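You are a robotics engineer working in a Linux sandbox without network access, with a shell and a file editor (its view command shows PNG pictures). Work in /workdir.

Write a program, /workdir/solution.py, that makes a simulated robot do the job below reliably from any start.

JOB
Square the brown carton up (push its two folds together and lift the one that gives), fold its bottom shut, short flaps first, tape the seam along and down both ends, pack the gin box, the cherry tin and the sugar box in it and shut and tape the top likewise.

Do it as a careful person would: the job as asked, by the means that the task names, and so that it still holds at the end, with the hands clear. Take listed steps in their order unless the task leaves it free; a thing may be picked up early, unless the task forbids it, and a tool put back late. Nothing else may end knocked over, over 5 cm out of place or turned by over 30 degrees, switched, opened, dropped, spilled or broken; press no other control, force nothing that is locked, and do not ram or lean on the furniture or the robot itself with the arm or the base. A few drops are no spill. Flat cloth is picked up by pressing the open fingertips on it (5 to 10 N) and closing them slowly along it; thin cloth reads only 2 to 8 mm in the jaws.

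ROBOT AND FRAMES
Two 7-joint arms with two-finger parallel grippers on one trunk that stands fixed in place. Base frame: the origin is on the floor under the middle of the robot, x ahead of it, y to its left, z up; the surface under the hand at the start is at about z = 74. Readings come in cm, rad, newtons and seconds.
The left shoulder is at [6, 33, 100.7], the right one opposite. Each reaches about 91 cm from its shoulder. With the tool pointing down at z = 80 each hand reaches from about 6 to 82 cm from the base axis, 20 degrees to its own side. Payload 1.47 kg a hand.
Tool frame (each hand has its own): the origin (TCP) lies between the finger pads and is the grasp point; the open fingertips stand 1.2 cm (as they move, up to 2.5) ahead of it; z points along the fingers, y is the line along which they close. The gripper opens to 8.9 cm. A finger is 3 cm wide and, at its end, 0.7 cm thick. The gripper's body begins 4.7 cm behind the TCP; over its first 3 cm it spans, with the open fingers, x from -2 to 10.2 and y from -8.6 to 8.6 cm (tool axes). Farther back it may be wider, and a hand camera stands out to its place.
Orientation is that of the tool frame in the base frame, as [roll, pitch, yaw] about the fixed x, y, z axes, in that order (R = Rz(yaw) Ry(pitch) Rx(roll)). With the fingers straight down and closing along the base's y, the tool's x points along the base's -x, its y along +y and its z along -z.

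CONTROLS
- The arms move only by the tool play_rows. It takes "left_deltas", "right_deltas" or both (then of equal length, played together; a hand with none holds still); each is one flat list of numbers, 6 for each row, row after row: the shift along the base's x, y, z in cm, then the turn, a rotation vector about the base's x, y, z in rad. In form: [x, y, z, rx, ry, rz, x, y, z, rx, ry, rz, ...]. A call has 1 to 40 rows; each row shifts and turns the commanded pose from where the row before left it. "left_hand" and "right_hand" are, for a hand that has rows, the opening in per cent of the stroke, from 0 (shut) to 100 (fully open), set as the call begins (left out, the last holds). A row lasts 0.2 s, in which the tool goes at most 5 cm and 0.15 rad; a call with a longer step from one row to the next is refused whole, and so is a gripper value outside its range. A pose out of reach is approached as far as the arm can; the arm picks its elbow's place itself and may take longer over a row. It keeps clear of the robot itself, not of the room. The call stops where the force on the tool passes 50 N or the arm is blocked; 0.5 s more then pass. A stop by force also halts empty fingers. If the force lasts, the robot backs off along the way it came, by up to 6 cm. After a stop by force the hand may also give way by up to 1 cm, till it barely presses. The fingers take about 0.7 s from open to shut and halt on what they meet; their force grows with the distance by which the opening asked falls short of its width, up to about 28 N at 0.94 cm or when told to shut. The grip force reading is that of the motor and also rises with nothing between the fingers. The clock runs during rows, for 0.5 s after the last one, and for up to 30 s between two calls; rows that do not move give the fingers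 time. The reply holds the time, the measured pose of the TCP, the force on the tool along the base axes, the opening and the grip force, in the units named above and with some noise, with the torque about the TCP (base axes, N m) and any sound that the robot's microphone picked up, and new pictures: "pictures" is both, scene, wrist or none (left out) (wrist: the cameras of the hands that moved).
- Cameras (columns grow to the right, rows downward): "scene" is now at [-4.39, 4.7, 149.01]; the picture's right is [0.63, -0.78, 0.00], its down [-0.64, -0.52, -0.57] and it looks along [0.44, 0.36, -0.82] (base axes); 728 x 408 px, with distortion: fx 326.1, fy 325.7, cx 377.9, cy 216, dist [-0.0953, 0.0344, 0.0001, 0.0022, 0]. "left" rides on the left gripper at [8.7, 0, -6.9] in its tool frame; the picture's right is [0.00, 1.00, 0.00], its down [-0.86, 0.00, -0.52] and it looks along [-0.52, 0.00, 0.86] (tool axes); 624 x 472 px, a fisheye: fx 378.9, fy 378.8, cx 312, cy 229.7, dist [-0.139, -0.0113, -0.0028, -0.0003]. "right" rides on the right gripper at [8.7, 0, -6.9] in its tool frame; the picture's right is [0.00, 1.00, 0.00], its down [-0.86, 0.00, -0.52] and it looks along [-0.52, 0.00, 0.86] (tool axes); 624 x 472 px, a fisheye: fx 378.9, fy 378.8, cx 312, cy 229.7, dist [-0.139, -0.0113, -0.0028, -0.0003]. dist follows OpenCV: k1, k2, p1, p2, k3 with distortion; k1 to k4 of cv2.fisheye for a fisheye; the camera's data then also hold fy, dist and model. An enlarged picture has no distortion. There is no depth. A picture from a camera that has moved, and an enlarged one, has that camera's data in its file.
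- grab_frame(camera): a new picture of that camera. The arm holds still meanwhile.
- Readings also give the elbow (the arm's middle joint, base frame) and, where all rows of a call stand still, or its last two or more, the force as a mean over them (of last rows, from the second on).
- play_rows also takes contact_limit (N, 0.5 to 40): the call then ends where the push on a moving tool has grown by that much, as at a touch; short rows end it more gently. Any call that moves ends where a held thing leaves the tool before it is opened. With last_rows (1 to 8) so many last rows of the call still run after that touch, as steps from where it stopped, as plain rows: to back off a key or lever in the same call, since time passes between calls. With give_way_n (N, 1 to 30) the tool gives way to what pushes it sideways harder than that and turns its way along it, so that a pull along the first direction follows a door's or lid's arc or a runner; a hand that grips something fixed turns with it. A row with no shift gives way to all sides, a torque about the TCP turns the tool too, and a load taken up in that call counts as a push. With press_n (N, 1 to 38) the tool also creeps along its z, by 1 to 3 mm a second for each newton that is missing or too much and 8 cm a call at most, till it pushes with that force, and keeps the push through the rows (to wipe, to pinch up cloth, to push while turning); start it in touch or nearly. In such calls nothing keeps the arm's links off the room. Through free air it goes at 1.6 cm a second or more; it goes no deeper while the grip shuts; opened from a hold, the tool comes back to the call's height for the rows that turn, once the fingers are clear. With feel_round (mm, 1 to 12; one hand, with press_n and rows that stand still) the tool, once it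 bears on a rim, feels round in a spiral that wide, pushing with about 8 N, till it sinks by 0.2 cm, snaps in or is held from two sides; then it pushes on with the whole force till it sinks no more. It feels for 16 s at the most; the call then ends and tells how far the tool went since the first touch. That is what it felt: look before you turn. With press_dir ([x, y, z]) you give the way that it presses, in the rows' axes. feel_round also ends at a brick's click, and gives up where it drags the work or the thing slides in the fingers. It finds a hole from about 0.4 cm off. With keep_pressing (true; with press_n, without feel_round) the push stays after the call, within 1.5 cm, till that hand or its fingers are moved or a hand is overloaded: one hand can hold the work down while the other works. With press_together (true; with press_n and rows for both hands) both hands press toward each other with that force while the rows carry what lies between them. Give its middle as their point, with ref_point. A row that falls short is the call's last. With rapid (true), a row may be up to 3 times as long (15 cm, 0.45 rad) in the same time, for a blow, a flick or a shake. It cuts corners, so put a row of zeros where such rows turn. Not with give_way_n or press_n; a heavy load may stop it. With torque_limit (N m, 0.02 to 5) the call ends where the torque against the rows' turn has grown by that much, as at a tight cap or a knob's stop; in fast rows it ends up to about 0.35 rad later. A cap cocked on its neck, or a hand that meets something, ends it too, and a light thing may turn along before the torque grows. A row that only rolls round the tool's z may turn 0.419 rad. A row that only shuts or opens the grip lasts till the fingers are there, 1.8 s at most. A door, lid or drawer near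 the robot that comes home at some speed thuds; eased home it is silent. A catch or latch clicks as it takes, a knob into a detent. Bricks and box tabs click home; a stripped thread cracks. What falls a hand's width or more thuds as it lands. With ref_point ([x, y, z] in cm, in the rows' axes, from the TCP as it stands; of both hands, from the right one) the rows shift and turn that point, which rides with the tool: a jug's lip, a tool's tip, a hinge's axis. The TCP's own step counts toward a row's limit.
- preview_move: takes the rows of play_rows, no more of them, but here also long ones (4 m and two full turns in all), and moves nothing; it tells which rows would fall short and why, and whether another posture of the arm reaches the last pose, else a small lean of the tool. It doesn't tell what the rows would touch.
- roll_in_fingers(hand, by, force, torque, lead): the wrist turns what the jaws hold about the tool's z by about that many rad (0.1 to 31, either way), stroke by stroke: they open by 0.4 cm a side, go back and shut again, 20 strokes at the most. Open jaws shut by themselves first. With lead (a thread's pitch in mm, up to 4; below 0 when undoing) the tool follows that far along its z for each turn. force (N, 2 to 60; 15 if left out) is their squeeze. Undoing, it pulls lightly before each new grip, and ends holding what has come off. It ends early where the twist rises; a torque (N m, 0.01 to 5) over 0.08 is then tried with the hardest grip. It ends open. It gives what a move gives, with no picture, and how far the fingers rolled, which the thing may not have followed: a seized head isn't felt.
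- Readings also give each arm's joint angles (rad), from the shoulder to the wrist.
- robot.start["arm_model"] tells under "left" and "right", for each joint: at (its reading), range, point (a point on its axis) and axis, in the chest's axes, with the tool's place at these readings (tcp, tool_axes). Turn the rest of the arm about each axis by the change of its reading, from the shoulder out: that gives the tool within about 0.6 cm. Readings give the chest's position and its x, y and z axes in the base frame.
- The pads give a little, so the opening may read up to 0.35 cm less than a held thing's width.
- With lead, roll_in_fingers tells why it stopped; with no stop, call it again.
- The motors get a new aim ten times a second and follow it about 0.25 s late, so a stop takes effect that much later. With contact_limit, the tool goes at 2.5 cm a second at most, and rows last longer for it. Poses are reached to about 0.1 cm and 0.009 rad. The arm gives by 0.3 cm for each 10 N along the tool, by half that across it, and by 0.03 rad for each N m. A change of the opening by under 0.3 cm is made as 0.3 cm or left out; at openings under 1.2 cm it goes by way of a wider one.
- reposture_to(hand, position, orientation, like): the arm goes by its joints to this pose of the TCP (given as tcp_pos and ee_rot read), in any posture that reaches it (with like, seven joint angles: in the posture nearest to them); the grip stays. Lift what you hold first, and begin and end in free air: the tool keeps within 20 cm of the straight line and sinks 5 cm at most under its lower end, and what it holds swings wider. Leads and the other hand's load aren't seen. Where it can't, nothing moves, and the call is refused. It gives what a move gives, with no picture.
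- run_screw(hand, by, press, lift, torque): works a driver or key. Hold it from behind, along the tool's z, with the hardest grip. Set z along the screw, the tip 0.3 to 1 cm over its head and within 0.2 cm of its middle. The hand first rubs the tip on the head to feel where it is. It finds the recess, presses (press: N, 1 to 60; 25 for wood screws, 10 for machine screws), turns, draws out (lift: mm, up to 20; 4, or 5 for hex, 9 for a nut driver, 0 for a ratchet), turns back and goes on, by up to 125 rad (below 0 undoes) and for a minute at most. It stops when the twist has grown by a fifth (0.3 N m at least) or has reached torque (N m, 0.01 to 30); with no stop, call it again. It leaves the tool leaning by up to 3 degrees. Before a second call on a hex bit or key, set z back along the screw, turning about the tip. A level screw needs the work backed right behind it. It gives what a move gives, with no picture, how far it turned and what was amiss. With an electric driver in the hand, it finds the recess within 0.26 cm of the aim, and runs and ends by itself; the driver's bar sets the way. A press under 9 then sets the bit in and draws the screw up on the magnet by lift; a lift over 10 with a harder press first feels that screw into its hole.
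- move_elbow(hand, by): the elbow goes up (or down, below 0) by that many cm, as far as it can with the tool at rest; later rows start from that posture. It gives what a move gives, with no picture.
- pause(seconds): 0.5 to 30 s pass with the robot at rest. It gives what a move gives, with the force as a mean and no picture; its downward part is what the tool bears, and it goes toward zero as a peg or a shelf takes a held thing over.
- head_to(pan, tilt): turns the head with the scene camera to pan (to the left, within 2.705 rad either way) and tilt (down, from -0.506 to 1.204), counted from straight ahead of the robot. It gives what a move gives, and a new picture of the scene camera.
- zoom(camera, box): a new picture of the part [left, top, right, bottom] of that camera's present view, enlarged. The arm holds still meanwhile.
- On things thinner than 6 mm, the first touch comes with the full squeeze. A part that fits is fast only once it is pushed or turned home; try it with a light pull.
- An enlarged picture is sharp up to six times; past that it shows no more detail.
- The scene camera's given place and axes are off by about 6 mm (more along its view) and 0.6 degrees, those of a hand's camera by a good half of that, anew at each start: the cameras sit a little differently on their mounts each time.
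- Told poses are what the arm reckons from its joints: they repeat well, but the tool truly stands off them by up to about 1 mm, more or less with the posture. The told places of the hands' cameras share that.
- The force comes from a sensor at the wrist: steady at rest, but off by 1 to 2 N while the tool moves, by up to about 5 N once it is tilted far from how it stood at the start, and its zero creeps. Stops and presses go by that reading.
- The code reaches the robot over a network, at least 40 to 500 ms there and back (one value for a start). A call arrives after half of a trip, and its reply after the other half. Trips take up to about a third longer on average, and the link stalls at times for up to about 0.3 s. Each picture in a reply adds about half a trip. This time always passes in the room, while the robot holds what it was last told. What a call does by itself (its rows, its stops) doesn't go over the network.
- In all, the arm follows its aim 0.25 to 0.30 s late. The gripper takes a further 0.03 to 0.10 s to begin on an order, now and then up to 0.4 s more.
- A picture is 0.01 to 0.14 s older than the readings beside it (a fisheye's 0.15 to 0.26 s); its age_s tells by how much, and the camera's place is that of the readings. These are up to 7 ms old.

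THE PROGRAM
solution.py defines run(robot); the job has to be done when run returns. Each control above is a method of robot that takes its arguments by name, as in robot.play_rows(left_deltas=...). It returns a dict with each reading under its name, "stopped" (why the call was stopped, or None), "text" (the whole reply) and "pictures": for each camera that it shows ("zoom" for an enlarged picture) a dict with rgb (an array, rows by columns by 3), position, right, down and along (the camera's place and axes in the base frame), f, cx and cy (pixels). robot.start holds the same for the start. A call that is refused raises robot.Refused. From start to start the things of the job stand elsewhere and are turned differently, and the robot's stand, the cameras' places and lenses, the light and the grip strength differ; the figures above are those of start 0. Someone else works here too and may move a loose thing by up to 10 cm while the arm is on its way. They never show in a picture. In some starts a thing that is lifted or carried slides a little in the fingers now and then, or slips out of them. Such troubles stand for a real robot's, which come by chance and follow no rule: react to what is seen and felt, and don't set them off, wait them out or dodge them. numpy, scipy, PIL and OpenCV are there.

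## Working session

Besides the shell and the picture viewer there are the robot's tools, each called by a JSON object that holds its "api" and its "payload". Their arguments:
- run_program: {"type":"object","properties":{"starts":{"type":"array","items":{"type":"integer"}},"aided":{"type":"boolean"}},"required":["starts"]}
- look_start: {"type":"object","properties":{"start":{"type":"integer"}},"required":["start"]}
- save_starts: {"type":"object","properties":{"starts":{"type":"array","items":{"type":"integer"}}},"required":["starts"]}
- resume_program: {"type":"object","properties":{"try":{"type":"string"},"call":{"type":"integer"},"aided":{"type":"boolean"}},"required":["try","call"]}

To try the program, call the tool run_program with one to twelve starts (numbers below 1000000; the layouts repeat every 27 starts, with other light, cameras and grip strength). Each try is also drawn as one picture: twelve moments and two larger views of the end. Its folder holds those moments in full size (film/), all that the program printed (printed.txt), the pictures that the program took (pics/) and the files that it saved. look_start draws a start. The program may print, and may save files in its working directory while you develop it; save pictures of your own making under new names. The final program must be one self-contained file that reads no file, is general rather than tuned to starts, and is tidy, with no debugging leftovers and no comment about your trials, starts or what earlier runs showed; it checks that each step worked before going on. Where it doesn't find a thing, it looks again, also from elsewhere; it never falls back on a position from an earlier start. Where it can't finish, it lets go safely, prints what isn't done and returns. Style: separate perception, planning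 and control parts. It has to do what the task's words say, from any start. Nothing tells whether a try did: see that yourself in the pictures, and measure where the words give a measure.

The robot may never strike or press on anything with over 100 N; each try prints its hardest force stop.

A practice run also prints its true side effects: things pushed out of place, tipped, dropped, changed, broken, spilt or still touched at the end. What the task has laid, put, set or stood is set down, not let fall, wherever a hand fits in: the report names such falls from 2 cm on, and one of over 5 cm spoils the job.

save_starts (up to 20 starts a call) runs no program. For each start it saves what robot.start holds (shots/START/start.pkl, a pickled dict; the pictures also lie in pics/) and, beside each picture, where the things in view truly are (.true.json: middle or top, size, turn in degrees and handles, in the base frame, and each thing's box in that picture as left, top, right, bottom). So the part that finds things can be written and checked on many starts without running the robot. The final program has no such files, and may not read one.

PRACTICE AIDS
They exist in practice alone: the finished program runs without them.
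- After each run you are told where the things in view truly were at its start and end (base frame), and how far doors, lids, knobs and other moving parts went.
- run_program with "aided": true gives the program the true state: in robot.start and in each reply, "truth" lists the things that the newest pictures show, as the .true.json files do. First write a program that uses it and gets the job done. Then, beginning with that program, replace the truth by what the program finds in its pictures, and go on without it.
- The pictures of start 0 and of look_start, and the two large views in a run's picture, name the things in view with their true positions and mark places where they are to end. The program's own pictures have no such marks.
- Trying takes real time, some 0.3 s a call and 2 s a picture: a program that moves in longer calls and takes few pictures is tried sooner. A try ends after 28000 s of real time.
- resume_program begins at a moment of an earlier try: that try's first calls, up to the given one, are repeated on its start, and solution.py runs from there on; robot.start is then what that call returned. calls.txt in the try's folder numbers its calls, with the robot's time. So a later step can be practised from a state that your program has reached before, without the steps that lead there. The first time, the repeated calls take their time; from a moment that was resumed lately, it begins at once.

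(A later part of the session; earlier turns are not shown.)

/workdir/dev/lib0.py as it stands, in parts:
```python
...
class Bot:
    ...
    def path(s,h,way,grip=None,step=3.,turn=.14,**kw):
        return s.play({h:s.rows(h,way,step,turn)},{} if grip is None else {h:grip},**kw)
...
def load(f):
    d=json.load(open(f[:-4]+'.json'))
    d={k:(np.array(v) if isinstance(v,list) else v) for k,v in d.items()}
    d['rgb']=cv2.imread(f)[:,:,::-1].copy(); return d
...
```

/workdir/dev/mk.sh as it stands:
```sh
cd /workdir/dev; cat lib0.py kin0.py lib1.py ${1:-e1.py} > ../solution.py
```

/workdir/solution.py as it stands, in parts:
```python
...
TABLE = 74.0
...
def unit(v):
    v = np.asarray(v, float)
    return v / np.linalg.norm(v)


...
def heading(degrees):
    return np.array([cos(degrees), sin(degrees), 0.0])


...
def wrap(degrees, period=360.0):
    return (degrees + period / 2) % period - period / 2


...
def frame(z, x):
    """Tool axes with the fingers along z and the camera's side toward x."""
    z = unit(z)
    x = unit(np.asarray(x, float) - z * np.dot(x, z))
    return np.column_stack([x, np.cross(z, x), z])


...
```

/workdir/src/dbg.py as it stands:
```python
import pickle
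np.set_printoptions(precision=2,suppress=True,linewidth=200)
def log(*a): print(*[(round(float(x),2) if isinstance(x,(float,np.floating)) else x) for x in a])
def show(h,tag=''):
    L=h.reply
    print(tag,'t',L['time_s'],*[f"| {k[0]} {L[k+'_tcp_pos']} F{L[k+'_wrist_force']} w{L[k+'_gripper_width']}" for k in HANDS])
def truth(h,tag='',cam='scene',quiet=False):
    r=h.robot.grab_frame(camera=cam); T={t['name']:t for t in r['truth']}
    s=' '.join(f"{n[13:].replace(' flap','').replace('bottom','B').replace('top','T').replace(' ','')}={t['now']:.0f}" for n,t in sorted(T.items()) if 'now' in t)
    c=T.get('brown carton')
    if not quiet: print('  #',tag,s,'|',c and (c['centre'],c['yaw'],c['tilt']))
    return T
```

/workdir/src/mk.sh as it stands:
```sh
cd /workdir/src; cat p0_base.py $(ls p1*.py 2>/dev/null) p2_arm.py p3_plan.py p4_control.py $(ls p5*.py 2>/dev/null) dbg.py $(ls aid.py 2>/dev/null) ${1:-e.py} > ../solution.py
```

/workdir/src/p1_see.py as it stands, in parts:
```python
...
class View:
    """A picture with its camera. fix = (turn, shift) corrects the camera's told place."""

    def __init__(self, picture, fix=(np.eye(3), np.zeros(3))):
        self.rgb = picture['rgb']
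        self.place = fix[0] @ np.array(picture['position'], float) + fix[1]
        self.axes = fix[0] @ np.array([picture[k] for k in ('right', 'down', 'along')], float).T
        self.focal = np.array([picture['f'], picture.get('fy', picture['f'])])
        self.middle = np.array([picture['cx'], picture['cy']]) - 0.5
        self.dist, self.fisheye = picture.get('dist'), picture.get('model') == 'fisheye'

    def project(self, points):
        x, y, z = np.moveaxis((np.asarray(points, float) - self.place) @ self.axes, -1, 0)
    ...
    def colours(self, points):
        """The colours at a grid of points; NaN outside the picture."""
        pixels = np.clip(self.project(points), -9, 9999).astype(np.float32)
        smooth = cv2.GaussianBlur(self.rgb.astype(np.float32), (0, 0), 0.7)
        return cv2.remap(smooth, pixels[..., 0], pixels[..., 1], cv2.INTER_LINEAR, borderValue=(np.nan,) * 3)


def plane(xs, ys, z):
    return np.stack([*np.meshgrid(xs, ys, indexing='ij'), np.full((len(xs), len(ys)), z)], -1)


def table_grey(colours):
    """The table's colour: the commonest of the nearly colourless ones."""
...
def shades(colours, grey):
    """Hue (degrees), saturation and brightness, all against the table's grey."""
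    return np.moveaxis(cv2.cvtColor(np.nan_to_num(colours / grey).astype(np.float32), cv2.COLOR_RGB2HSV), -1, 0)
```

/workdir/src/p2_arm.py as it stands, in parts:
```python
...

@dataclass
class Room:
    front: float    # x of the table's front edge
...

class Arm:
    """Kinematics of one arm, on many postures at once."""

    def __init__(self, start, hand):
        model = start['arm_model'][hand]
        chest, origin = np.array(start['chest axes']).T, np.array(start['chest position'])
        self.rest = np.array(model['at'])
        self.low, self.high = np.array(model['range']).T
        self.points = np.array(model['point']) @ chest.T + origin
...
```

View /workdir/pics/a.png

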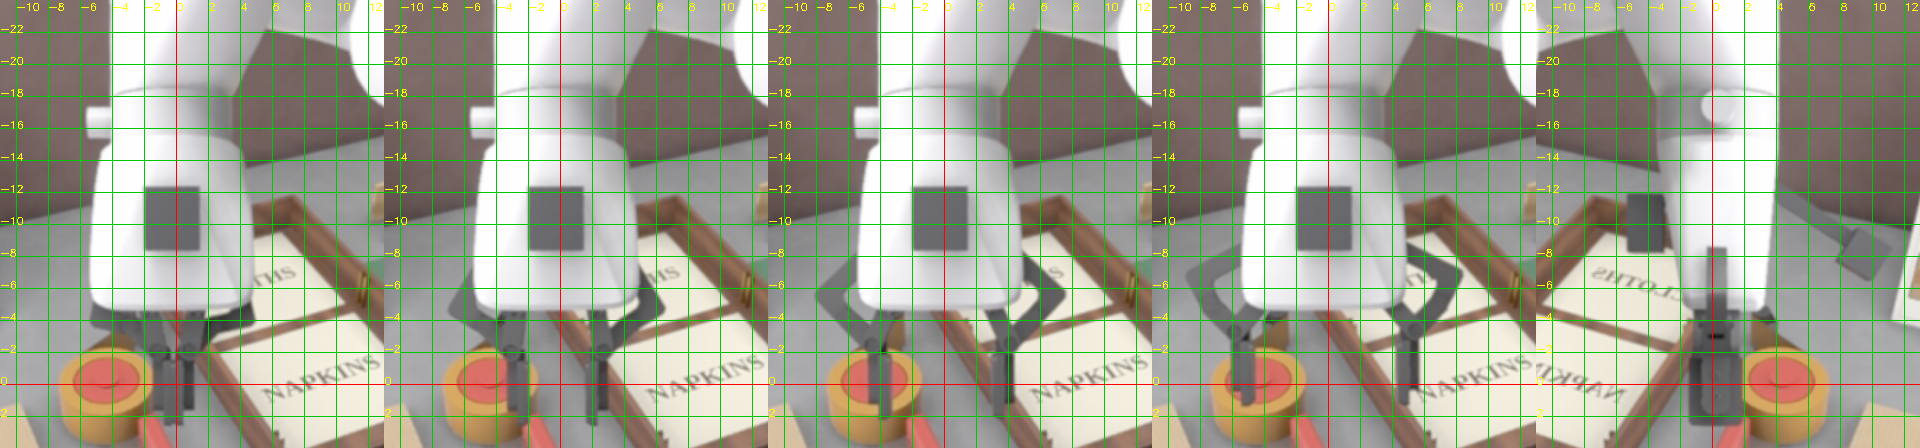

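```bash
cd /workdir
python3 - <<'E'
import json
for s in(0,27,1,28,2,29):
    T={t['name']:t for t in json.load(open(f'shots/{s}/pics/000_scene.true.json'))['things']}
    print(s,[(T[n]['centre'],T[n]['yaw']) for n in('gin box','cherry tin') if n in T])
E
cat >> src/p1_see.py <<'E'
def block(size, centre):
    signs = np.array([[i, j, k] for i in (-1, 1) for j in (-1, 1) for k in (-1, 1)])
    return np.asarray(centre, float) + signs * np.asarray(size) / 2


def drum(radius, height, centre):
    return np.array([centre + heading(a) * radius + Z * s * height / 2 for a in range(0, 360, 18) for s in (-1, 1)])


@dataclass
class Spot:
    """Where a thing stands on the table; its own x axis points along yaw (degrees)."""
    x: float
    y: float
    yaw: float

    @property
    def foot(self):
        return np.array([self.x, self.y, TABLE])

    @property
    def along(self):
        return heading(self.yaw)

    @property
    def across(self):
        return heading(self.yaw + 90)

    def world(self, points):
        return self.foot + np.asarray(points, float) @ np.array([self.along, self.across, Z])

    def distance(self, other):
        return float(np.hypot(self.x - other.x, self.y - other.y))


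@dataclass
class Shape:
    """A thing's convex parts in its own frame, and its colours: (hue from, hue to, saturation from, to)."""
    parts: list
    colours: list
    period: float = 180.0

    def likeness(self, colours, grey):
        """From 1 where a pixel has the thing's colour to -1 where it has not; 0 where it is too dark to tell."""
        hue, saturation, value = shades(colours, grey)
        like = np.full(hue.shape, -1.0, np.float32)
        for low, high, pale, deep in self.colours:
            inside = ((high - low) / 2 - np.abs(wrap(hue - (low + high) / 2))) / 4
            like = np.maximum(like, np.minimum.reduce([inside, (saturation / pale - 1) * 2, (deep - saturation) * 20]))
        return np.minimum(like, 1) * np.clip((value - 0.22) / 0.15, 0, 1)


CARD, TAPE, RED = (18, 48, 0.24, 0.85), (20, 45, 0.56, 2), (-20, 14, 0.4, 2)
GOODS = {'gin box': (12.5, 5.5, 3.4), 'sugar box': (8.5, 5.0, 3.5), 'cherry tin': (5.6, 5.6, 4.0)}
ROLL = np.array([12.95, 2.57, 3.25])
SHAPES = {
    'gin box': Shape([block(GOODS['gin box'], Z * 1.7)], [(80, 190, 0.09, 2), (42, 84, 0.2, 2)]),
    'sugar box': Shape([block(GOODS['sugar box'], Z * 1.75)], [(205, 250, 0.2, 2)]),
    'cherry tin': Shape([drum(2.8, 4.0, Z * 2)], [(-35, 20, 0.18, 2), (14, 45, 0.3, 2)], 1),
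    'tape gun': Shape([block((13, 2.0, 3.0), (0.3, 0, 2.9)), drum(5.3, 4.8, ROLL)], [RED, TAPE], 360),
    'flat carton': Shape([block((39.9, 26.1, 0.9), Z * 0.55)], [CARD]),
}


class Outline:
    """Compares a shape's outline with what one picture shows round a spot."""

    def __init__(self, view, shape, near, reach, hidden=()):
        points = np.vstack(shape.parts)
        self.shape, self.eye = shape, view.place
        self.middle = near.world((points.min(0) + points.max(0)) / 2)
        self.axes = frame(self.middle - self.eye, Y if abs(unit(self.middle - self.eye)[1]) < 0.8 else X)
        self.depth = np.linalg.norm(self.middle - self.eye)
        half = 0.62 * np.linalg.norm(np.ptp(points, axis=0)) + reach
        self.size = 280
        self.scale = self.size / 2 / half
        steps = (np.arange(self.size) - self.size / 2) / self.scale
        self.grid = self.middle + steps[None, :, None] * self.axes[:, 0] + steps[:, None, None] * self.axes[:, 1]
        colours = view.colours(self.grid)
        self.like = shape.likeness(colours, view.grey)
        for centre, radius in hidden:
            depth = (centre - self.eye) @ self.axes[:, 2]
            if radius < depth < self.depth:
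                disc = np.zeros(self.like.shape, np.uint8)
                cv2.circle(disc, tuple(self.pixels(centre).astype(int).tolist()),
                           int(radius * self.scale * self.depth / depth), 1, -1)
                self.like[(disc > 0) & (self.like < 0)] = 0
        self.sums = np.cumsum(self.like, 1)

    def pixels(self, points):
        p = (points - self.eye) @ self.axes
        return p[..., :2] / np.maximum(p[..., 2:], 1.0) * self.depth * self.scale + self.size / 2

    def mask(self, spot):
        mask = np.zeros(self.like.shape, np.uint8)
        for part in self.shape.parts:
            hull = cv2.convexHull((self.pixels(spot.world(part)) * 16).round().astype(np.int32))
            cv2.fillConvexPoly(mask, hull, 255, cv2.LINE_AA, 4)
        return mask

    def score(self, spot):
        return float(self.mask(spot).ravel() @ self.like.ravel()) / 255 / self.scale ** 2

    def quality(self, spot):
        """The share of the outline's inside that has the thing's colour, less that of a rim round it."""
        mask = self.mask(spot) > 127
        rim = ndimage.binary_dilation(mask, iterations=max(2, int(self.scale))) & ~ndimage.binary_dilation(mask)
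        seen = np.abs(self.like) > 0.3
        if (mask & seen).sum() < 0.3 * mask.sum() or not (rim & seen).any():
            return 0.0
        return float((self.like[mask & seen] > 0).mean() - 0.5 * (self.like[rim & seen] > 0).mean())

    def best_shift(self, spot, reach):
        """The spot moved, by up to reach, to where its outline holds most of the thing's colour."""
        mask = (self.mask(spot) / 255).astype(np.float32)
        sums = cv2.filter2D(self.like, -1, mask, anchor=(self.size // 2,) * 2, borderType=cv2.BORDER_CONSTANT)
        sight = self.grid - self.eye
        moves = (self.eye + sight * ((self.middle[2] - self.eye[2]) / sight[..., 2:]) - self.middle)[..., :2]
        sums[np.linalg.norm(moves, axis=-1) > reach] = -np.inf
        dx, dy = moves[np.unravel_index(np.argmax(sums), sums.shape)]
        return Spot(spot.x + dx, spot.y + dy, spot.yaw)


def fit(views, shape, near, reach, swing, hidden=()):
    """The spot within reach (cm) and swing (degrees) of near that explains the views best, and how well."""
    outlines = [Outline(view, shape, near, reach, hidden) for view in views]
    swing = min(swing, shape.period / 2)
    tries = [outlines[0].best_shift(Spot(near.x, near.y, near.yaw + a), reach)
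             for a in np.linspace(-swing, swing, 2 * int(swing / 9) + 1)]
    spot = max(tries, key=outlines[0].score)
    for scale in (1.0, 0.3):
        outlines = [Outline(view, shape, spot, 2.0, hidden) for view in views]
        start = np.array([spot.x, spot.y, spot.yaw])
        found = optimize.minimize(lambda v: -sum(o.score(Spot(*v)) for o in outlines), start, method='Nelder-Mead',
                                  options=dict(initial_simplex=start + np.vstack([np.zeros(3), np.diag([1, 1, 5])]) * scale,
                                               xatol=0.02, fatol=0.01))
        spot = Spot(*found.x)
    return spot, max(o.quality(spot) for o in outlines)


def find_room(view):
    """The table's front and left edges and the foot of the leaflet, from the head camera."""
    xs, ys = np.arange(12, 112, 0.25), np.arange(-40, 75, 0.25)
    _, saturation, value = shades(view.colours(plane(xs, ys, TABLE)), view.grey)
    table = (saturation < 0.14) & (value > 0.72) & (value < 1.45)
    labels = ndimage.label(ndimage.binary_opening(table, iterations=2))[0]
    table = labels == 1 + np.argmax(np.bincount(labels.ravel())[1:])
    front = np.percentile(xs[table.argmax(0)][table.any(0)], 25)
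    rows = table[(xs > front + 2) & (xs < front + 45)]
    left = np.percentile(ys[::-1][rows[:, ::-1].argmax(1)][rows.any(1)], 75)
    paper = (saturation < 0.25) & (value > 1.4) & (xs[:, None] > front + 25) & (ys < left - 12) & (ys > left - 70)
    paper = ndimage.binary_opening(paper, iterations=1)
    labels = ndimage.label(paper)[0]
    sizes = np.bincount(labels.ravel())[1:]
    back = xs[(labels == 1 + np.argmax(sizes)).any(1)].min() if len(sizes) and sizes.max() > 600 else front + 42
    return Room(float(front), float(left), float(back))


def search(view, shape, xs, ys):
    """The middle of the best patch of the shape's colour within the given stretch of the table."""
    size = np.ptp(np.vstack(shape.parts), axis=0)
    xs, ys = np.arange(*xs, 0.4), np.arange(*ys, 0.4)
    like = shape.likeness(view.colours(plane(xs, ys, TABLE + size[2] / 2)), view.grey)
    like = ndimage.gaussian_filter(like, size[:2].min() / 0.4 / 3, mode='constant', cval=-1)
    i, j = np.unravel_index(np.argmax(like), like.shape)
    return Spot(xs[i], ys[j], 0.0)


E
python3 - <<'E'
s=open('/workdir/src/p1_see.py').read()
s=s.replace("def __init__(self, picture, fix=(np.eye(3), np.zeros(3))):\n        self.rgb = picture['rgb']","def __init__(self, picture, fix=(np.eye(3), np.zeros(3))):\n        self.rgb = cv2.GaussianBlur(picture['rgb'].astype(np.float32), (0, 0), 0.7)")
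s=s.replace("        smooth = cv2.GaussianBlur(self.rgb.astype(np.float32), (0, 0), 0.7)\n","").replace("cv2.remap(smooth,","cv2.remap(self.rgb,")
s=s.replace("picture.get('model') == 'fisheye'\n","picture.get('model') == 'fisheye'\n        self.grey = table_grey(self.colours(plane(np.arange(40, 85, 0.5), np.arange(-35, 44, 0.5), TABLE)))\n")
s=s.replace("        self.sums = np.cumsum(self.like, 1)\n","")
open('/workdir/src/p1_see.py','w').write(s)
s=open('/workdir/src/p2_arm.py').read()
i=s.index('@dataclass\nclass Room'); j=s.index('class Arm')
room=s[i:j]; open('/workdir/src/p2_arm.py','w').write(s[:i]+s[j:])
s=open('/workdir/src/p1_see.py').read().replace("def find_room",room+"def find_room"); open('/workdir/src/p1_see.py','w').write(s)
E
sh src/mk.sh
cat > /tmp/v.py <<'E'
import pickle,glob,sys,json,time
sys.path.insert(0,'/workdir')
from solution import *
L={}
for s in range(27):
    d=pickle.load(open(glob.glob(f'/workdir/runs/0[23][901]_start{s}/survey.pkl')[-1],'rb'))
    T={t['name']:t for t in d['truth']}
    for f in sorted(glob.glob(f'/workdir/shots/{s}/pics/*.true.json')):
        for t in json.load(open(f))['things']: T.setdefault(t['name'],t)
    t0=time.time(); room=find_room(View(d['pic'])); v=View(d.get('zoom',d['pic'])); o=f'{s:2} {room.front:.0f} {room.left:.0f} {room.back:.0f}'; S={}
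    a=(room.front,room.front+50)
    for n,xs,ys,yaw,sw in(('flat carton',(room.front-8,room.back),(room.left-80,room.left-10),-90,45),('tape gun',a,(room.left-88,room.left-55),0,45),*[(g,a,(room.left-30,room.left),0,90) for g in GOODS]):
        sh=SHAPES[n]
        p=search(v,sh if n!='cherry tin' else Shape(sh.parts,[RED]),xs,ys); p.yaw=yaw
        if n=='tape gun': p.x-=12.95; p.y-=2.57
        p,q=fit([v],sh,p,6,sw); S[n]=p
        if n=='flat carton':
            y=T['brown carton inside']['yaw']; b=np.array(T['brown carton inside']['top'])+heading(y)*8+heading(y+90)*4.45; 
        elif n=='tape gun':
            if 'red tape gun' not in T: o+=f' |   -    -    - {q:.2f}'; continue
            b=T['red tape gun']['handles'][0]; y=T['red tape gun']['yaw']
        else: b=T[n]['centre']; y=T[n]['yaw']
        o+=f' |{p.x-b[0]:4.1f} {p.y-b[1]:4.1f} {wrap(p.yaw-y,sh.period):4.1f} {q:.2f}'
    print(o,f'{time.time()-t0:.1f}s'); L[s]=(vars(room),{k:vars(p) for k,p in S.items()})
pickle.dump(L,open('/workdir/dev/layouts.pkl','wb'))
E
python3 /tmp/v.py
```

```text
0 [([53.4, 53.3, 75.7], -89.0), ([39.7, 45.9, 76.0], -32.0)]
27 [([53.5, 53.3, 75.7], -89.0), ([39.7, 45.9, 76.0], -33.0)]
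1 [([70.4, 43.6, 75.7], -52.0), ([77.1, 29.9, 76.0], -77.0)]
28 [([70.4, 43.5, 75.7], -52.0), ([77.1, 29.8, 76.0], -77.0)]
2 [([69.2, 39.9, 75.7], 172.0), ([54.4, 35.3, 76.0], 61.0)]
29 [([69.2, 39.9, 75.7], 172.0), ([54.4, 35.3, 76.0], 61.0)]
 0 28 59 78 | 0.6 -1.1  0.7 0.95 | 1.0 -1.6  0.1 0.95 | 1.3 -0.4 -0.8 0.92 | 1.4 -0.5 -0.5 0.95 | 0.8 -0.5 -0.1 0.99 0.8s
 1 38 53 84 | 0.2  0.8  0.8 0.98 | 0.3  0.9  0.4 0.93 | 0.1  1.0  0.6 0.95 |-0.1  1.0  0.0 1.00 | 0.2  1.1 -0.5 0.99 0.8s
 2 38 47 74 | 0.8 -0.2  0.1 0.99 | 1.2 -0.6  0.7 0.95 | 1.1  0.4 -0.4 0.94 | 0.6  0.4  0.5 1.00 | 0.8  0.4 -0.1 0.99 0.8s
 3 38 56 79 |-0.7 -0.1  1.7 0.98 |   -    -    - 0.92 |-0.8 -0.1 -0.8 0.97 |-0.9 -0.0  1.0 0.98 |-0.8 -0.2  0.5 0.90 0.8s
 4 37 52 80 |-0.4 -0.2  1.0 0.95 |-0.4  0.1  0.4 0.94 |-0.6  0.1  0.5 0.99 |-0.7 -0.1 -0.0 0.98 |-0.8 -0.0 -0.3 0.84 0.8s
 5 39 48 88 | 0.9  0.9  1.5 0.99 | 1.1  0.9  0.1 0.93 | 0.7  1.2 -0.3 1.00 | 0.6  1.1  0.3 1.00 | 0.7  1.1  0.1 0.98 0.8s
 6 32 45 78 |-1.1 -0.3  0.4 0.98 |-0.9 -0.2  1.0 0.95 |-1.4 -0.4  1.1 0.99 |-1.4 -0.5  1.1 0.98 |-1.5 -0.4  0.2 0.95 0.8s
 7 42 46 91 | 0.0  0.1  1.2 0.98 |   -    -    - 0.92 |-0.4 -0.1 -2.5 0.89 |-0.5  0.2  1.6 0.99 |-0.5  0.1 -0.3 0.98 0.9s
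 8 48 47 98 | 1.0  0.4  1.6 0.99 | 1.4  0.4 -0.1 0.93 | 0.8  0.4  0.6 0.86 | 0.9  0.4  0.3 0.98 | 0.9  0.4  0.1 0.89 0.8s
 9 43 48 91 | 1.4  0.8  1.0 0.99 |   -    -    - 0.93 | 1.3  1.2  2.0 0.98 | 0.9  1.1  1.7 0.99 | 0.9  1.1  0.0 0.93 0.8s
10 40 53 90 | 2.4  0.5  0.1 1.00 | 2.5  0.2  0.1 0.94 | 3.1  1.3  0.1 0.98 | 3.5  1.4  0.1 0.99 | 2.5  1.1  0.2 0.99 0.9s
11 38 53 83 | 0.9  0.4  0.7 0.99 |   -    -    - 0.93 | 0.9  0.8 -0.0 0.99 | 0.5  0.7  0.9 1.00 | 0.7  0.7 -0.3 0.94 0.8s
12 32 51 76 |-0.1 -0.2  0.5 0.98 |-0.1  0.1  0.8 0.93 |-0.5 -0.4  0.6 0.98 |-0.3 -0.3  0.3 0.99 |-0.5 -0.4  0.3 0.81 0.8s
13 36 51 86 |-1.0 -0.8  0.9 0.99 |-1.0 -1.0  0.3 0.94 |-1.2 -0.7 -0.4 0.89 |-1.2 -0.4  0.3 0.98 |-1.1 -0.4  0.4 0.99 0.8s
14 47 51 94 |-0.0 -0.8  0.6 0.98 | 0.4 -1.1  0.6 0.96 | 0.2 -0.5  0.9 0.99 |-0.2 -0.4  0.7 1.00 |-0.2 -0.4  0.3 0.85 0.8s
15 49 52 88 | 0.5 -0.2  0.1 0.99 |   -    -    - 0.93 | 0.7  0.2 -0.2 0.96 | 0.6  0.4  0.6 0.97 | 0.5  0.3  0.3 0.99 0.8s
16 37 50 76 |-0.8 -0.7  0.4 0.95 |-1.2 -0.0  0.1 0.91 |-1.3 -1.1 -1.1 0.97 |-0.9 -1.1 -0.4 0.95 |-1.2 -1.2  0.4 0.92 0.8s
17 32 51 78 |-0.3 -0.6  0.1 0.96 |-0.7 -0.1  0.1 0.92 |-0.5 -1.1  1.3 0.93 |-0.1 -0.4 -0.5 0.99 |-0.1 -0.5 -0.1 0.89 0.8s
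18 18 58 66 | 0.1 -0.6 -0.4 0.98 | 0.2 -0.6 -0.0 0.92 | 0.6 -0.7  0.9 0.90 | 0.4 -0.3 -0.2 0.98 | 0.4 -0.5  0.2 0.97 0.8s
19 44 45 86 | 1.1 -1.7  0.8 0.98 | 0.9 -1.8  0.2 0.93 | 1.4 -1.5  0.3 0.97 | 0.8 -1.4 -0.9 0.99 | 0.9 -1.5 -0.3 1.00 0.8s
20 36 52 85 |-1.1  0.8  1.1 0.96 |-0.8  1.0  0.9 0.92 |-2.0  0.5  2.9 0.94 |-1.6  0.6  0.2 0.98 |-1.8  0.6  0.2 0.99 0.8s
21 22 56 69 |-0.7 -0.9  1.1 0.98 |-0.4 -0.7  1.1 0.96 |-1.1 -0.6  1.2 0.99 |-1.1 -0.8  0.2 0.99 |-1.2 -0.8 -0.1 0.86 0.8s
22 42 47 78 | 0.3  0.4  1.8 0.99 | 0.8  0.7  0.2 0.93 |-0.0  0.6  1.0 0.94 |-0.3  0.6 -1.2 0.90 |-0.1  0.7  0.1 0.98 0.8s
23 36 52 78 |-1.7  0.7  0.7 0.96 |-1.8  1.2  0.2 0.91 |-2.3  0.4  1.0 0.90 |-1.9  0.5 -0.6 0.98 |-2.1  0.5  0.4 0.98 0.8s
24 32 53 82 |-0.4  0.8 -0.0 0.98 |-0.7  1.0  0.3 0.92 |-0.2  1.0 -1.1 0.98 |-0.2  1.1  0.6 0.96 |-0.1  1.2 -0.1 0.99 0.8s
25 47 51 89 |-1.1  0.2  0.5 0.94 |-1.7  1.1 -0.3 0.90 |-1.9 -0.4 -0.0 0.96 |-1.5 -0.1  0.2 0.97 |-1.6 -0.2  0.5 0.97 0.8s
26 31 52 80 |-1.6  0.6  0.2 0.98 |-1.9  0.8  0.2 0.93 |-1.2  0.7 -1.5 0.96 |-1.3  1.0 -1.0 0.99 |-1.4  0.9  0.1 0.88 0.8s
```

```bash
cd /workdir; cat > /tmp/f.py <<'E'
import pickle,glob,sys,json,time
sys.path.insert(0,'/workdir')
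from solution import *
L=pickle.load(open('/workdir/dev/layouts.pkl','rb'))
for s in(0,1,7,8,10,18,21,23,25):
    d=pickle.load(open(glob.glob(f'/workdir/runs/0[23][901]_start{s}/survey.pkl')[-1],'rb'))
    v=View(d['pic']); f=L[s][0]['front']; xs=np.arange(f-2,f+7,.4)
    H,S,V=shades(v.colours(plane(xs,np.arange(-40,-15,.5),TABLE)),v.grey)
    print(s,f-2,np.median(V,1))
E
python3 /tmp/f.py
```

```text
0 26.5 [0.16 0.15 0.19 0.25 0.36 0.74 0.94 0.95 0.95 0.94 0.93 0.93 0.91 0.9  0.88 0.87 0.85 0.82 0.79 0.78 0.63 0.36 0.32]
1 36.0 [0.14 0.14 0.15 0.25 0.32 0.35 0.67 0.98 1.03 1.03 1.03 1.03 1.03 1.02 1.02 1.02 1.01 1.   1.   1.   0.99 0.98 0.96]
7 39.75 [0.13 0.12 0.11 0.11 0.1  0.18 0.3  0.32 0.37 0.68 0.91 0.92 0.92 0.92 0.92 0.92 0.92 0.92 0.91 0.91 0.9  0.9  0.9 ]
8 46.25 [0.13 0.13 0.13 0.18 0.29 0.34 0.35 0.44 0.77 1.   1.02 1.02 1.02 1.01 1.01 0.98 0.95 0.92 0.9  0.9  0.87 0.89 0.93]
10 38.25 [0.13 0.19 0.27 0.29 0.49 0.87 0.99 1.   1.   1.   1.   1.   0.99 1.   0.99 0.99 0.99 0.99 0.98 0.98 0.97 0.97 0.94]
18 16.5 [0.17 0.15 0.14 0.12 0.55 0.87 0.89 0.89 0.89 0.88 0.87 0.86 0.84 0.81 0.78 0.75 0.7  0.69 0.63 0.41 0.29 0.32 0.34]
21 20.5 [0.14 0.14 0.15 0.15 0.24 0.32 0.77 0.86 0.87 0.88 0.89 0.89 0.9  0.91 0.91 0.91 0.92 0.92 0.91 0.9  0.88 0.85 0.84]
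23 33.75 [0.13 0.13 0.12 0.11 0.12 0.25 0.3  0.33 0.74 1.01 1.01 1.01 1.01 1.01 1.   1.01 1.   1.   0.99 0.99 1.   1.   1.  ]
25 45.25 [0.13 0.25 0.31 0.31 0.42 0.79 0.98 0.98 0.99 0.99 0.99 0.99 0.99 0.98 0.98 0.97 0.97 0.97 0.97 0.97 0.97 0.97 0.96]
```

```bash
cd /workdir && ls && ls src dev && cat src/mk.sh && cat src/p0_base.py && cat src/p1_see.py
```

```text
dev
pics
runs
shots
solution.py
src
start0
dev:
e1.py
kin0.py
layouts.pkl
lib0.py
lib1.py
mk.sh
mont.py
show.sh

src:
dbg.py
e.py
mk.sh
p0_base.py
p1_see.py
p2_arm.py
p3_plan.py
p4_control.py
cd /workdir/src; cat p0_base.py $(ls p1*.py 2>/dev/null) p2_arm.py p3_plan.py p4_control.py $(ls p5*.py 2>/dev/null) dbg.py $(ls aid.py 2>/dev/null) ${1:-e.py} > ../solution.py
"""Make up a flat carton, tape its bottom, pack three goods in it, and tape its top.

Parts: geometry, perception (pictures to poses), planning (poses and arm postures),
control (moves and touches) and the job's steps. Lengths in cm, forces in N, base frame.
"""
from dataclasses import dataclass

import cv2
import numpy as np
from scipy import ndimage, optimize
from scipy.spatial.transform import Rotation

# ================================================================ geometry

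X, Y, Z = np.eye(3)
HANDS = ('left', 'right')
TABLE = 74.0


class Trouble(Exception):
    """A step cannot be carried out, or did not work."""


def unit(v):
    v = np.asarray(v, float)
    return v / np.linalg.norm(v)


def cos(degrees):
    return np.cos(np.radians(degrees))


def sin(degrees):
    return np.sin(np.radians(degrees))


def turn(axis, degrees):
    return Rotation.from_rotvec(unit(axis) * np.radians(degrees)).as_matrix()


def rotvec(matrix):
    return Rotation.from_matrix(matrix).as_rotvec()


def heading(degrees):
    return np.array([cos(degrees), sin(degrees), 0.0])


def bearing(v):
    return float(np.degrees(np.arctan2(v[1], v[0])))


def wrap(degrees, period=360.0):
    return (degrees + period / 2) % period - period / 2


def at_height(p, z):
    return np.array([p[0], p[1], z])


def frame(z, x):
    """Tool axes with the fingers along z and the camera's side toward x."""
    z = unit(z)
    x = unit(np.asarray(x, float) - z * np.dot(x, z))
    return np.column_stack([x, np.cross(z, x), z])


def shifted(pose, by):
    return pose[0] + by, pose[1]


def between(a, b, share):
    spin = Rotation.from_rotvec(rotvec(b[1] @ a[1].T) * share).as_matrix()
    return a[0] + (b[0] - a[0]) * share, spin @ a[1]


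def gap(a, b):
    """Distance (cm) and angle (rad) between two poses."""
    return np.linalg.norm(b[0] - a[0]), np.linalg.norm(rotvec(b[1] @ a[1].T))


# ================================================================ perception

class View:
    """A picture with its camera. fix = (turn, shift) corrects the camera's told place."""

    def __init__(self, picture, fix=(np.eye(3), np.zeros(3))):
        self.rgb = cv2.GaussianBlur(picture['rgb'].astype(np.float32), (0, 0), 0.7)
        self.place = fix[0] @ np.array(picture['position'], float) + fix[1]
        self.axes = fix[0] @ np.array([picture[k] for k in ('right', 'down', 'along')], float).T
        self.focal = np.array([picture['f'], picture.get('fy', picture['f'])])
        self.middle = np.array([picture['cx'], picture['cy']]) - 0.5
        self.dist, self.fisheye = picture.get('dist'), picture.get('model') == 'fisheye'
        self.grey = table_grey(self.colours(plane(np.arange(40, 85, 0.5), np.arange(-35, 44, 0.5), TABLE)))

    def project(self, points):
        x, y, z = np.moveaxis((np.asarray(points, float) - self.place) @ self.axes, -1, 0)
        k = self.dist
        if self.fisheye:
            r = np.hypot(x, y) + 1e-9
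            t = np.arctan2(r, z)
            scale = np.where(t < 1.0, t * np.polyval([k[3], k[2], k[1], k[0], 1], t * t), 9) / r
            u, v = x * scale, y * scale
        else:
            u, v = x / np.maximum(z, 1e-3), y / np.maximum(z, 1e-3)
            if k is not None:
                r2 = u * u + v * v
                g = np.polyval([k[4], k[1], k[0], 1], r2)
                u, v = (u * g + 2 * k[2] * u * v + k[3] * (r2 + 2 * u * u),
                        v * g + k[2] * (r2 + 2 * v * v) + 2 * k[3] * u * v)
        return np.stack([u, v], -1) * self.focal + self.middle

    def colours(self, points):
        """The colours at a grid of points; NaN outside the picture."""
        pixels = np.clip(self.project(points), -9, 9999).astype(np.float32)
        return cv2.remap(self.rgb, pixels[..., 0], pixels[..., 1], cv2.INTER_LINEAR, borderValue=(np.nan,) * 3)


def plane(xs, ys, z):
    return np.stack([*np.meshgrid(xs, ys, indexing='ij'), np.full((len(xs), len(ys)), z)], -1)


def table_grey(colours):
    """The table's colour: the commonest of the nearly colourless ones."""
    c = colours.reshape(-1, 3)
    c = c[np.isfinite(c[:, 0])]
    c = c[(c.min(1) > 0.72 * c.max(1)) & (c.max(1) > 40) & (c.max(1) < 215)]
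    if len(c) < 50:
        return np.full(3, 110.0)
    return np.median(c, 0)


def shades(colours, grey):
    """Hue (degrees), saturation and brightness, all against the table's grey."""
    return np.moveaxis(cv2.cvtColor(np.nan_to_num(colours / grey).astype(np.float32), cv2.COLOR_RGB2HSV), -1, 0)


def block(size, centre):
    signs = np.array([[i, j, k] for i in (-1, 1) for j in (-1, 1) for k in (-1, 1)])
    return np.asarray(centre, float) + signs * np.asarray(size) / 2


def drum(radius, height, centre):
    return np.array([centre + heading(a) * radius + Z * s * height / 2 for a in range(0, 360, 18) for s in (-1, 1)])


@dataclass
class Spot:
    """Where a thing stands on the table; its own x axis points along yaw (degrees)."""
    x: float
    y: float
    yaw: float

    @property
    def foot(self):
        return np.array([self.x, self.y, TABLE])

    @property
    def along(self):
        return heading(self.yaw)

    @property
    def across(self):
        return heading(self.yaw + 90)

    def world(self, points):
        return self.foot + np.asarray(points, float) @ np.array([self.along, self.across, Z])

    def distance(self, other):
        return float(np.hypot(self.x - other.x, self.y - other.y))


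@dataclass
class Shape:
    """A thing's convex parts in its own frame, and its colours: (hue from, hue to, saturation from, to)."""
    parts: list
    colours: list
    period: float = 180.0

    def likeness(self, colours, grey):
        """From 1 where a pixel has the thing's colour to -1 where it has not; 0 where it is too dark to tell."""
        hue, saturation, value = shades(colours, grey)
        like = np.full(hue.shape, -1.0, np.float32)
        for low, high, pale, deep in self.colours:
            inside = ((high - low) / 2 - np.abs(wrap(hue - (low + high) / 2))) / 4
            like = np.maximum(like, np.minimum.reduce([inside, (saturation / pale - 1) * 2, (deep - saturation) * 20]))
        return np.minimum(like, 1) * np.clip((value - 0.22) / 0.15, 0, 1)


CARD, TAPE, RED = (18, 48, 0.24, 0.85), (20, 45, 0.56, 2), (-20, 14, 0.4, 2)
GOODS = {'gin box': (12.5, 5.5, 3.4), 'sugar box': (8.5, 5.0, 3.5), 'cherry tin': (5.6, 5.6, 4.0)}
ROLL = np.array([12.95, 2.57, 3.25])
SHAPES = {
    'gin box': Shape([block(GOODS['gin box'], Z * 1.7)], [(80, 190, 0.09, 2), (42, 84, 0.2, 2)]),
    'sugar box': Shape([block(GOODS['sugar box'], Z * 1.75)], [(205, 250, 0.2, 2)]),
    'cherry tin': Shape([drum(2.8, 4.0, Z * 2)], [(-35, 20, 0.18, 2), (14, 45, 0.3, 2)], 1),
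    'tape gun': Shape([block((13, 2.0, 3.0), (0.3, 0, 2.9)), drum(5.3, 4.8, ROLL)], [RED, TAPE], 360),
    'flat carton': Shape([block((39.9, 26.1, 0.9), Z * 0.55)], [CARD]),
}


class Outline:
    """Compares a shape's outline with what one picture shows round a spot."""

    def __init__(self, view, shape, near, reach, hidden=()):
        points = np.vstack(shape.parts)
        self.shape, self.eye = shape, view.place
        self.middle = near.world((points.min(0) + points.max(0)) / 2)
        self.axes = frame(self.middle - self.eye, Y if abs(unit(self.middle - self.eye)[1]) < 0.8 else X)
        self.depth = np.linalg.norm(self.middle - self.eye)
        half = 0.62 * np.linalg.norm(np.ptp(points, axis=0)) + reach
        self.size = 280
        self.scale = self.size / 2 / half
        steps = (np.arange(self.size) - self.size / 2) / self.scale
        self.grid = self.middle + steps[None, :, None] * self.axes[:, 0] + steps[:, None, None] * self.axes[:, 1]
        colours = view.colours(self.grid)
        self.like = shape.likeness(colours, view.grey)
        for centre, radius in hidden:
            depth = (centre - self.eye) @ self.axes[:, 2]
            if radius < depth < self.depth:
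                disc = np.zeros(self.like.shape, np.uint8)
                cv2.circle(disc, tuple(self.pixels(centre).astype(int).tolist()),
                           int(radius * self.scale * self.depth / depth), 1, -1)
                self.like[(disc > 0) & (self.like < 0)] = 0

    def pixels(self, points):
        p = (points - self.eye) @ self.axes
        return p[..., :2] / np.maximum(p[..., 2:], 1.0) * self.depth * self.scale + self.size / 2

    def mask(self, spot):
        mask = np.zeros(self.like.shape, np.uint8)
        for part in self.shape.parts:
            hull = cv2.convexHull((self.pixels(spot.world(part)) * 16).round().astype(np.int32))
            cv2.fillConvexPoly(mask, hull, 255, cv2.LINE_AA, 4)
        return mask

    def score(self, spot):
        return float(self.mask(spot).ravel() @ self.like.ravel()) / 255 / self.scale ** 2

    def quality(self, spot):
        """The share of the outline's inside that has the thing's colour, less that of a rim round it."""
        mask = self.mask(spot) > 127
        rim = ndimage.binary_dilation(mask, iterations=max(2, int(self.scale))) & ~ndimage.binary_dilation(mask)
        seen = np.abs(self.like) > 0.3
        if (mask & seen).sum() < 0.3 * mask.sum() or not (rim & seen).any():
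            return 0.0
        return float((self.like[mask & seen] > 0).mean() - 0.5 * (self.like[rim & seen] > 0).mean())

    def best_shift(self, spot, reach):
        """The spot moved, by up to reach, to where its outline holds most of the thing's colour."""
        mask = (self.mask(spot) / 255).astype(np.float32)
        sums = cv2.filter2D(self.like, -1, mask, anchor=(self.size // 2,) * 2, borderType=cv2.BORDER_CONSTANT)
        sight = self.grid - self.eye
        moves = (self.eye + sight * ((self.middle[2] - self.eye[2]) / sight[..., 2:]) - self.middle)[..., :2]
        sums[np.linalg.norm(moves, axis=-1) > reach] = -np.inf
        dx, dy = moves[np.unravel_index(np.argmax(sums), sums.shape)]
        return Spot(spot.x + dx, spot.y + dy, spot.yaw)


def fit(views, shape, near, reach, swing, hidden=()):
    """The spot within reach (cm) and swing (degrees) of near that explains the views best, and how well."""
    outlines = [Outline(view, shape, near, reach, hidden) for view in views]
    swing = min(swing, shape.period / 2)
    tries = [outlines[0].best_shift(Spot(near.x, near.y, near.yaw + a), reach)
             for a in np.linspace(-swing, swing, 2 * int(swing / 9) + 1)]
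    spot = max(tries, key=outlines[0].score)
    for scale in (1.0, 0.3):
        outlines = [Outline(view, shape, spot, 2.0, hidden) for view in views]
        start = np.array([spot.x, spot.y, spot.yaw])
        found = optimize.minimize(lambda v: -sum(o.score(Spot(*v)) for o in outlines), start, method='Nelder-Mead',
                                  options=dict(initial_simplex=start + np.vstack([np.zeros(3), np.diag([1, 1, 5])]) * scale,
                                               xatol=0.02, fatol=0.01))
        spot = Spot(*found.x)
    return spot, max(o.quality(spot) for o in outlines)


@dataclass
class Room:
    front: float    # x of the table's front edge
    left: float     # y of the table's left edge; the window stands just beyond it
    back: float     # x of the foot of what stands at the back of the table


def find_room(view):
    """The table's front and left edges and the foot of the leaflet, from the head camera."""
    xs, ys = np.arange(12, 112, 0.25), np.arange(-40, 75, 0.25)
    _, saturation, value = shades(view.colours(plane(xs, ys, TABLE)), view.grey)
    table = (saturation < 0.14) & (value > 0.72) & (value < 1.45)
    labels = ndimage.label(ndimage.binary_opening(table, iterations=2))[0]
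    table = labels == 1 + np.argmax(np.bincount(labels.ravel())[1:])
    front = np.percentile(xs[table.argmax(0)][table.any(0)], 25)
    rows = table[(xs > front + 2) & (xs < front + 45)]
    left = np.percentile(ys[::-1][rows[:, ::-1].argmax(1)][rows.any(1)], 75)
    paper = (saturation < 0.25) & (value > 1.4) & (xs[:, None] > front + 25) & (ys < left - 12) & (ys > left - 70)
    paper = ndimage.binary_opening(paper, iterations=1)
    labels = ndimage.label(paper)[0]
    sizes = np.bincount(labels.ravel())[1:]
    back = xs[(labels == 1 + np.argmax(sizes)).any(1)].min() if len(sizes) and sizes.max() > 600 else front + 42
    return Room(float(front), float(left), float(back))


def search(view, shape, xs, ys):
    """The middle of the best patch of the shape's colour within the given stretch of the table."""
    size = np.ptp(np.vstack(shape.parts), axis=0)
    xs, ys = np.arange(*xs, 0.4), np.arange(*ys, 0.4)
    like = shape.likeness(view.colours(plane(xs, ys, TABLE + size[2] / 2)), view.grey)
    like = ndimage.gaussian_filter(like, size[:2].min() / 0.4 / 3, mode='constant', cval=-1)
    i, j = np.unravel_index(np.argmax(like), like.shape)
    return Spot(xs[i], ys[j], 0.0)
```

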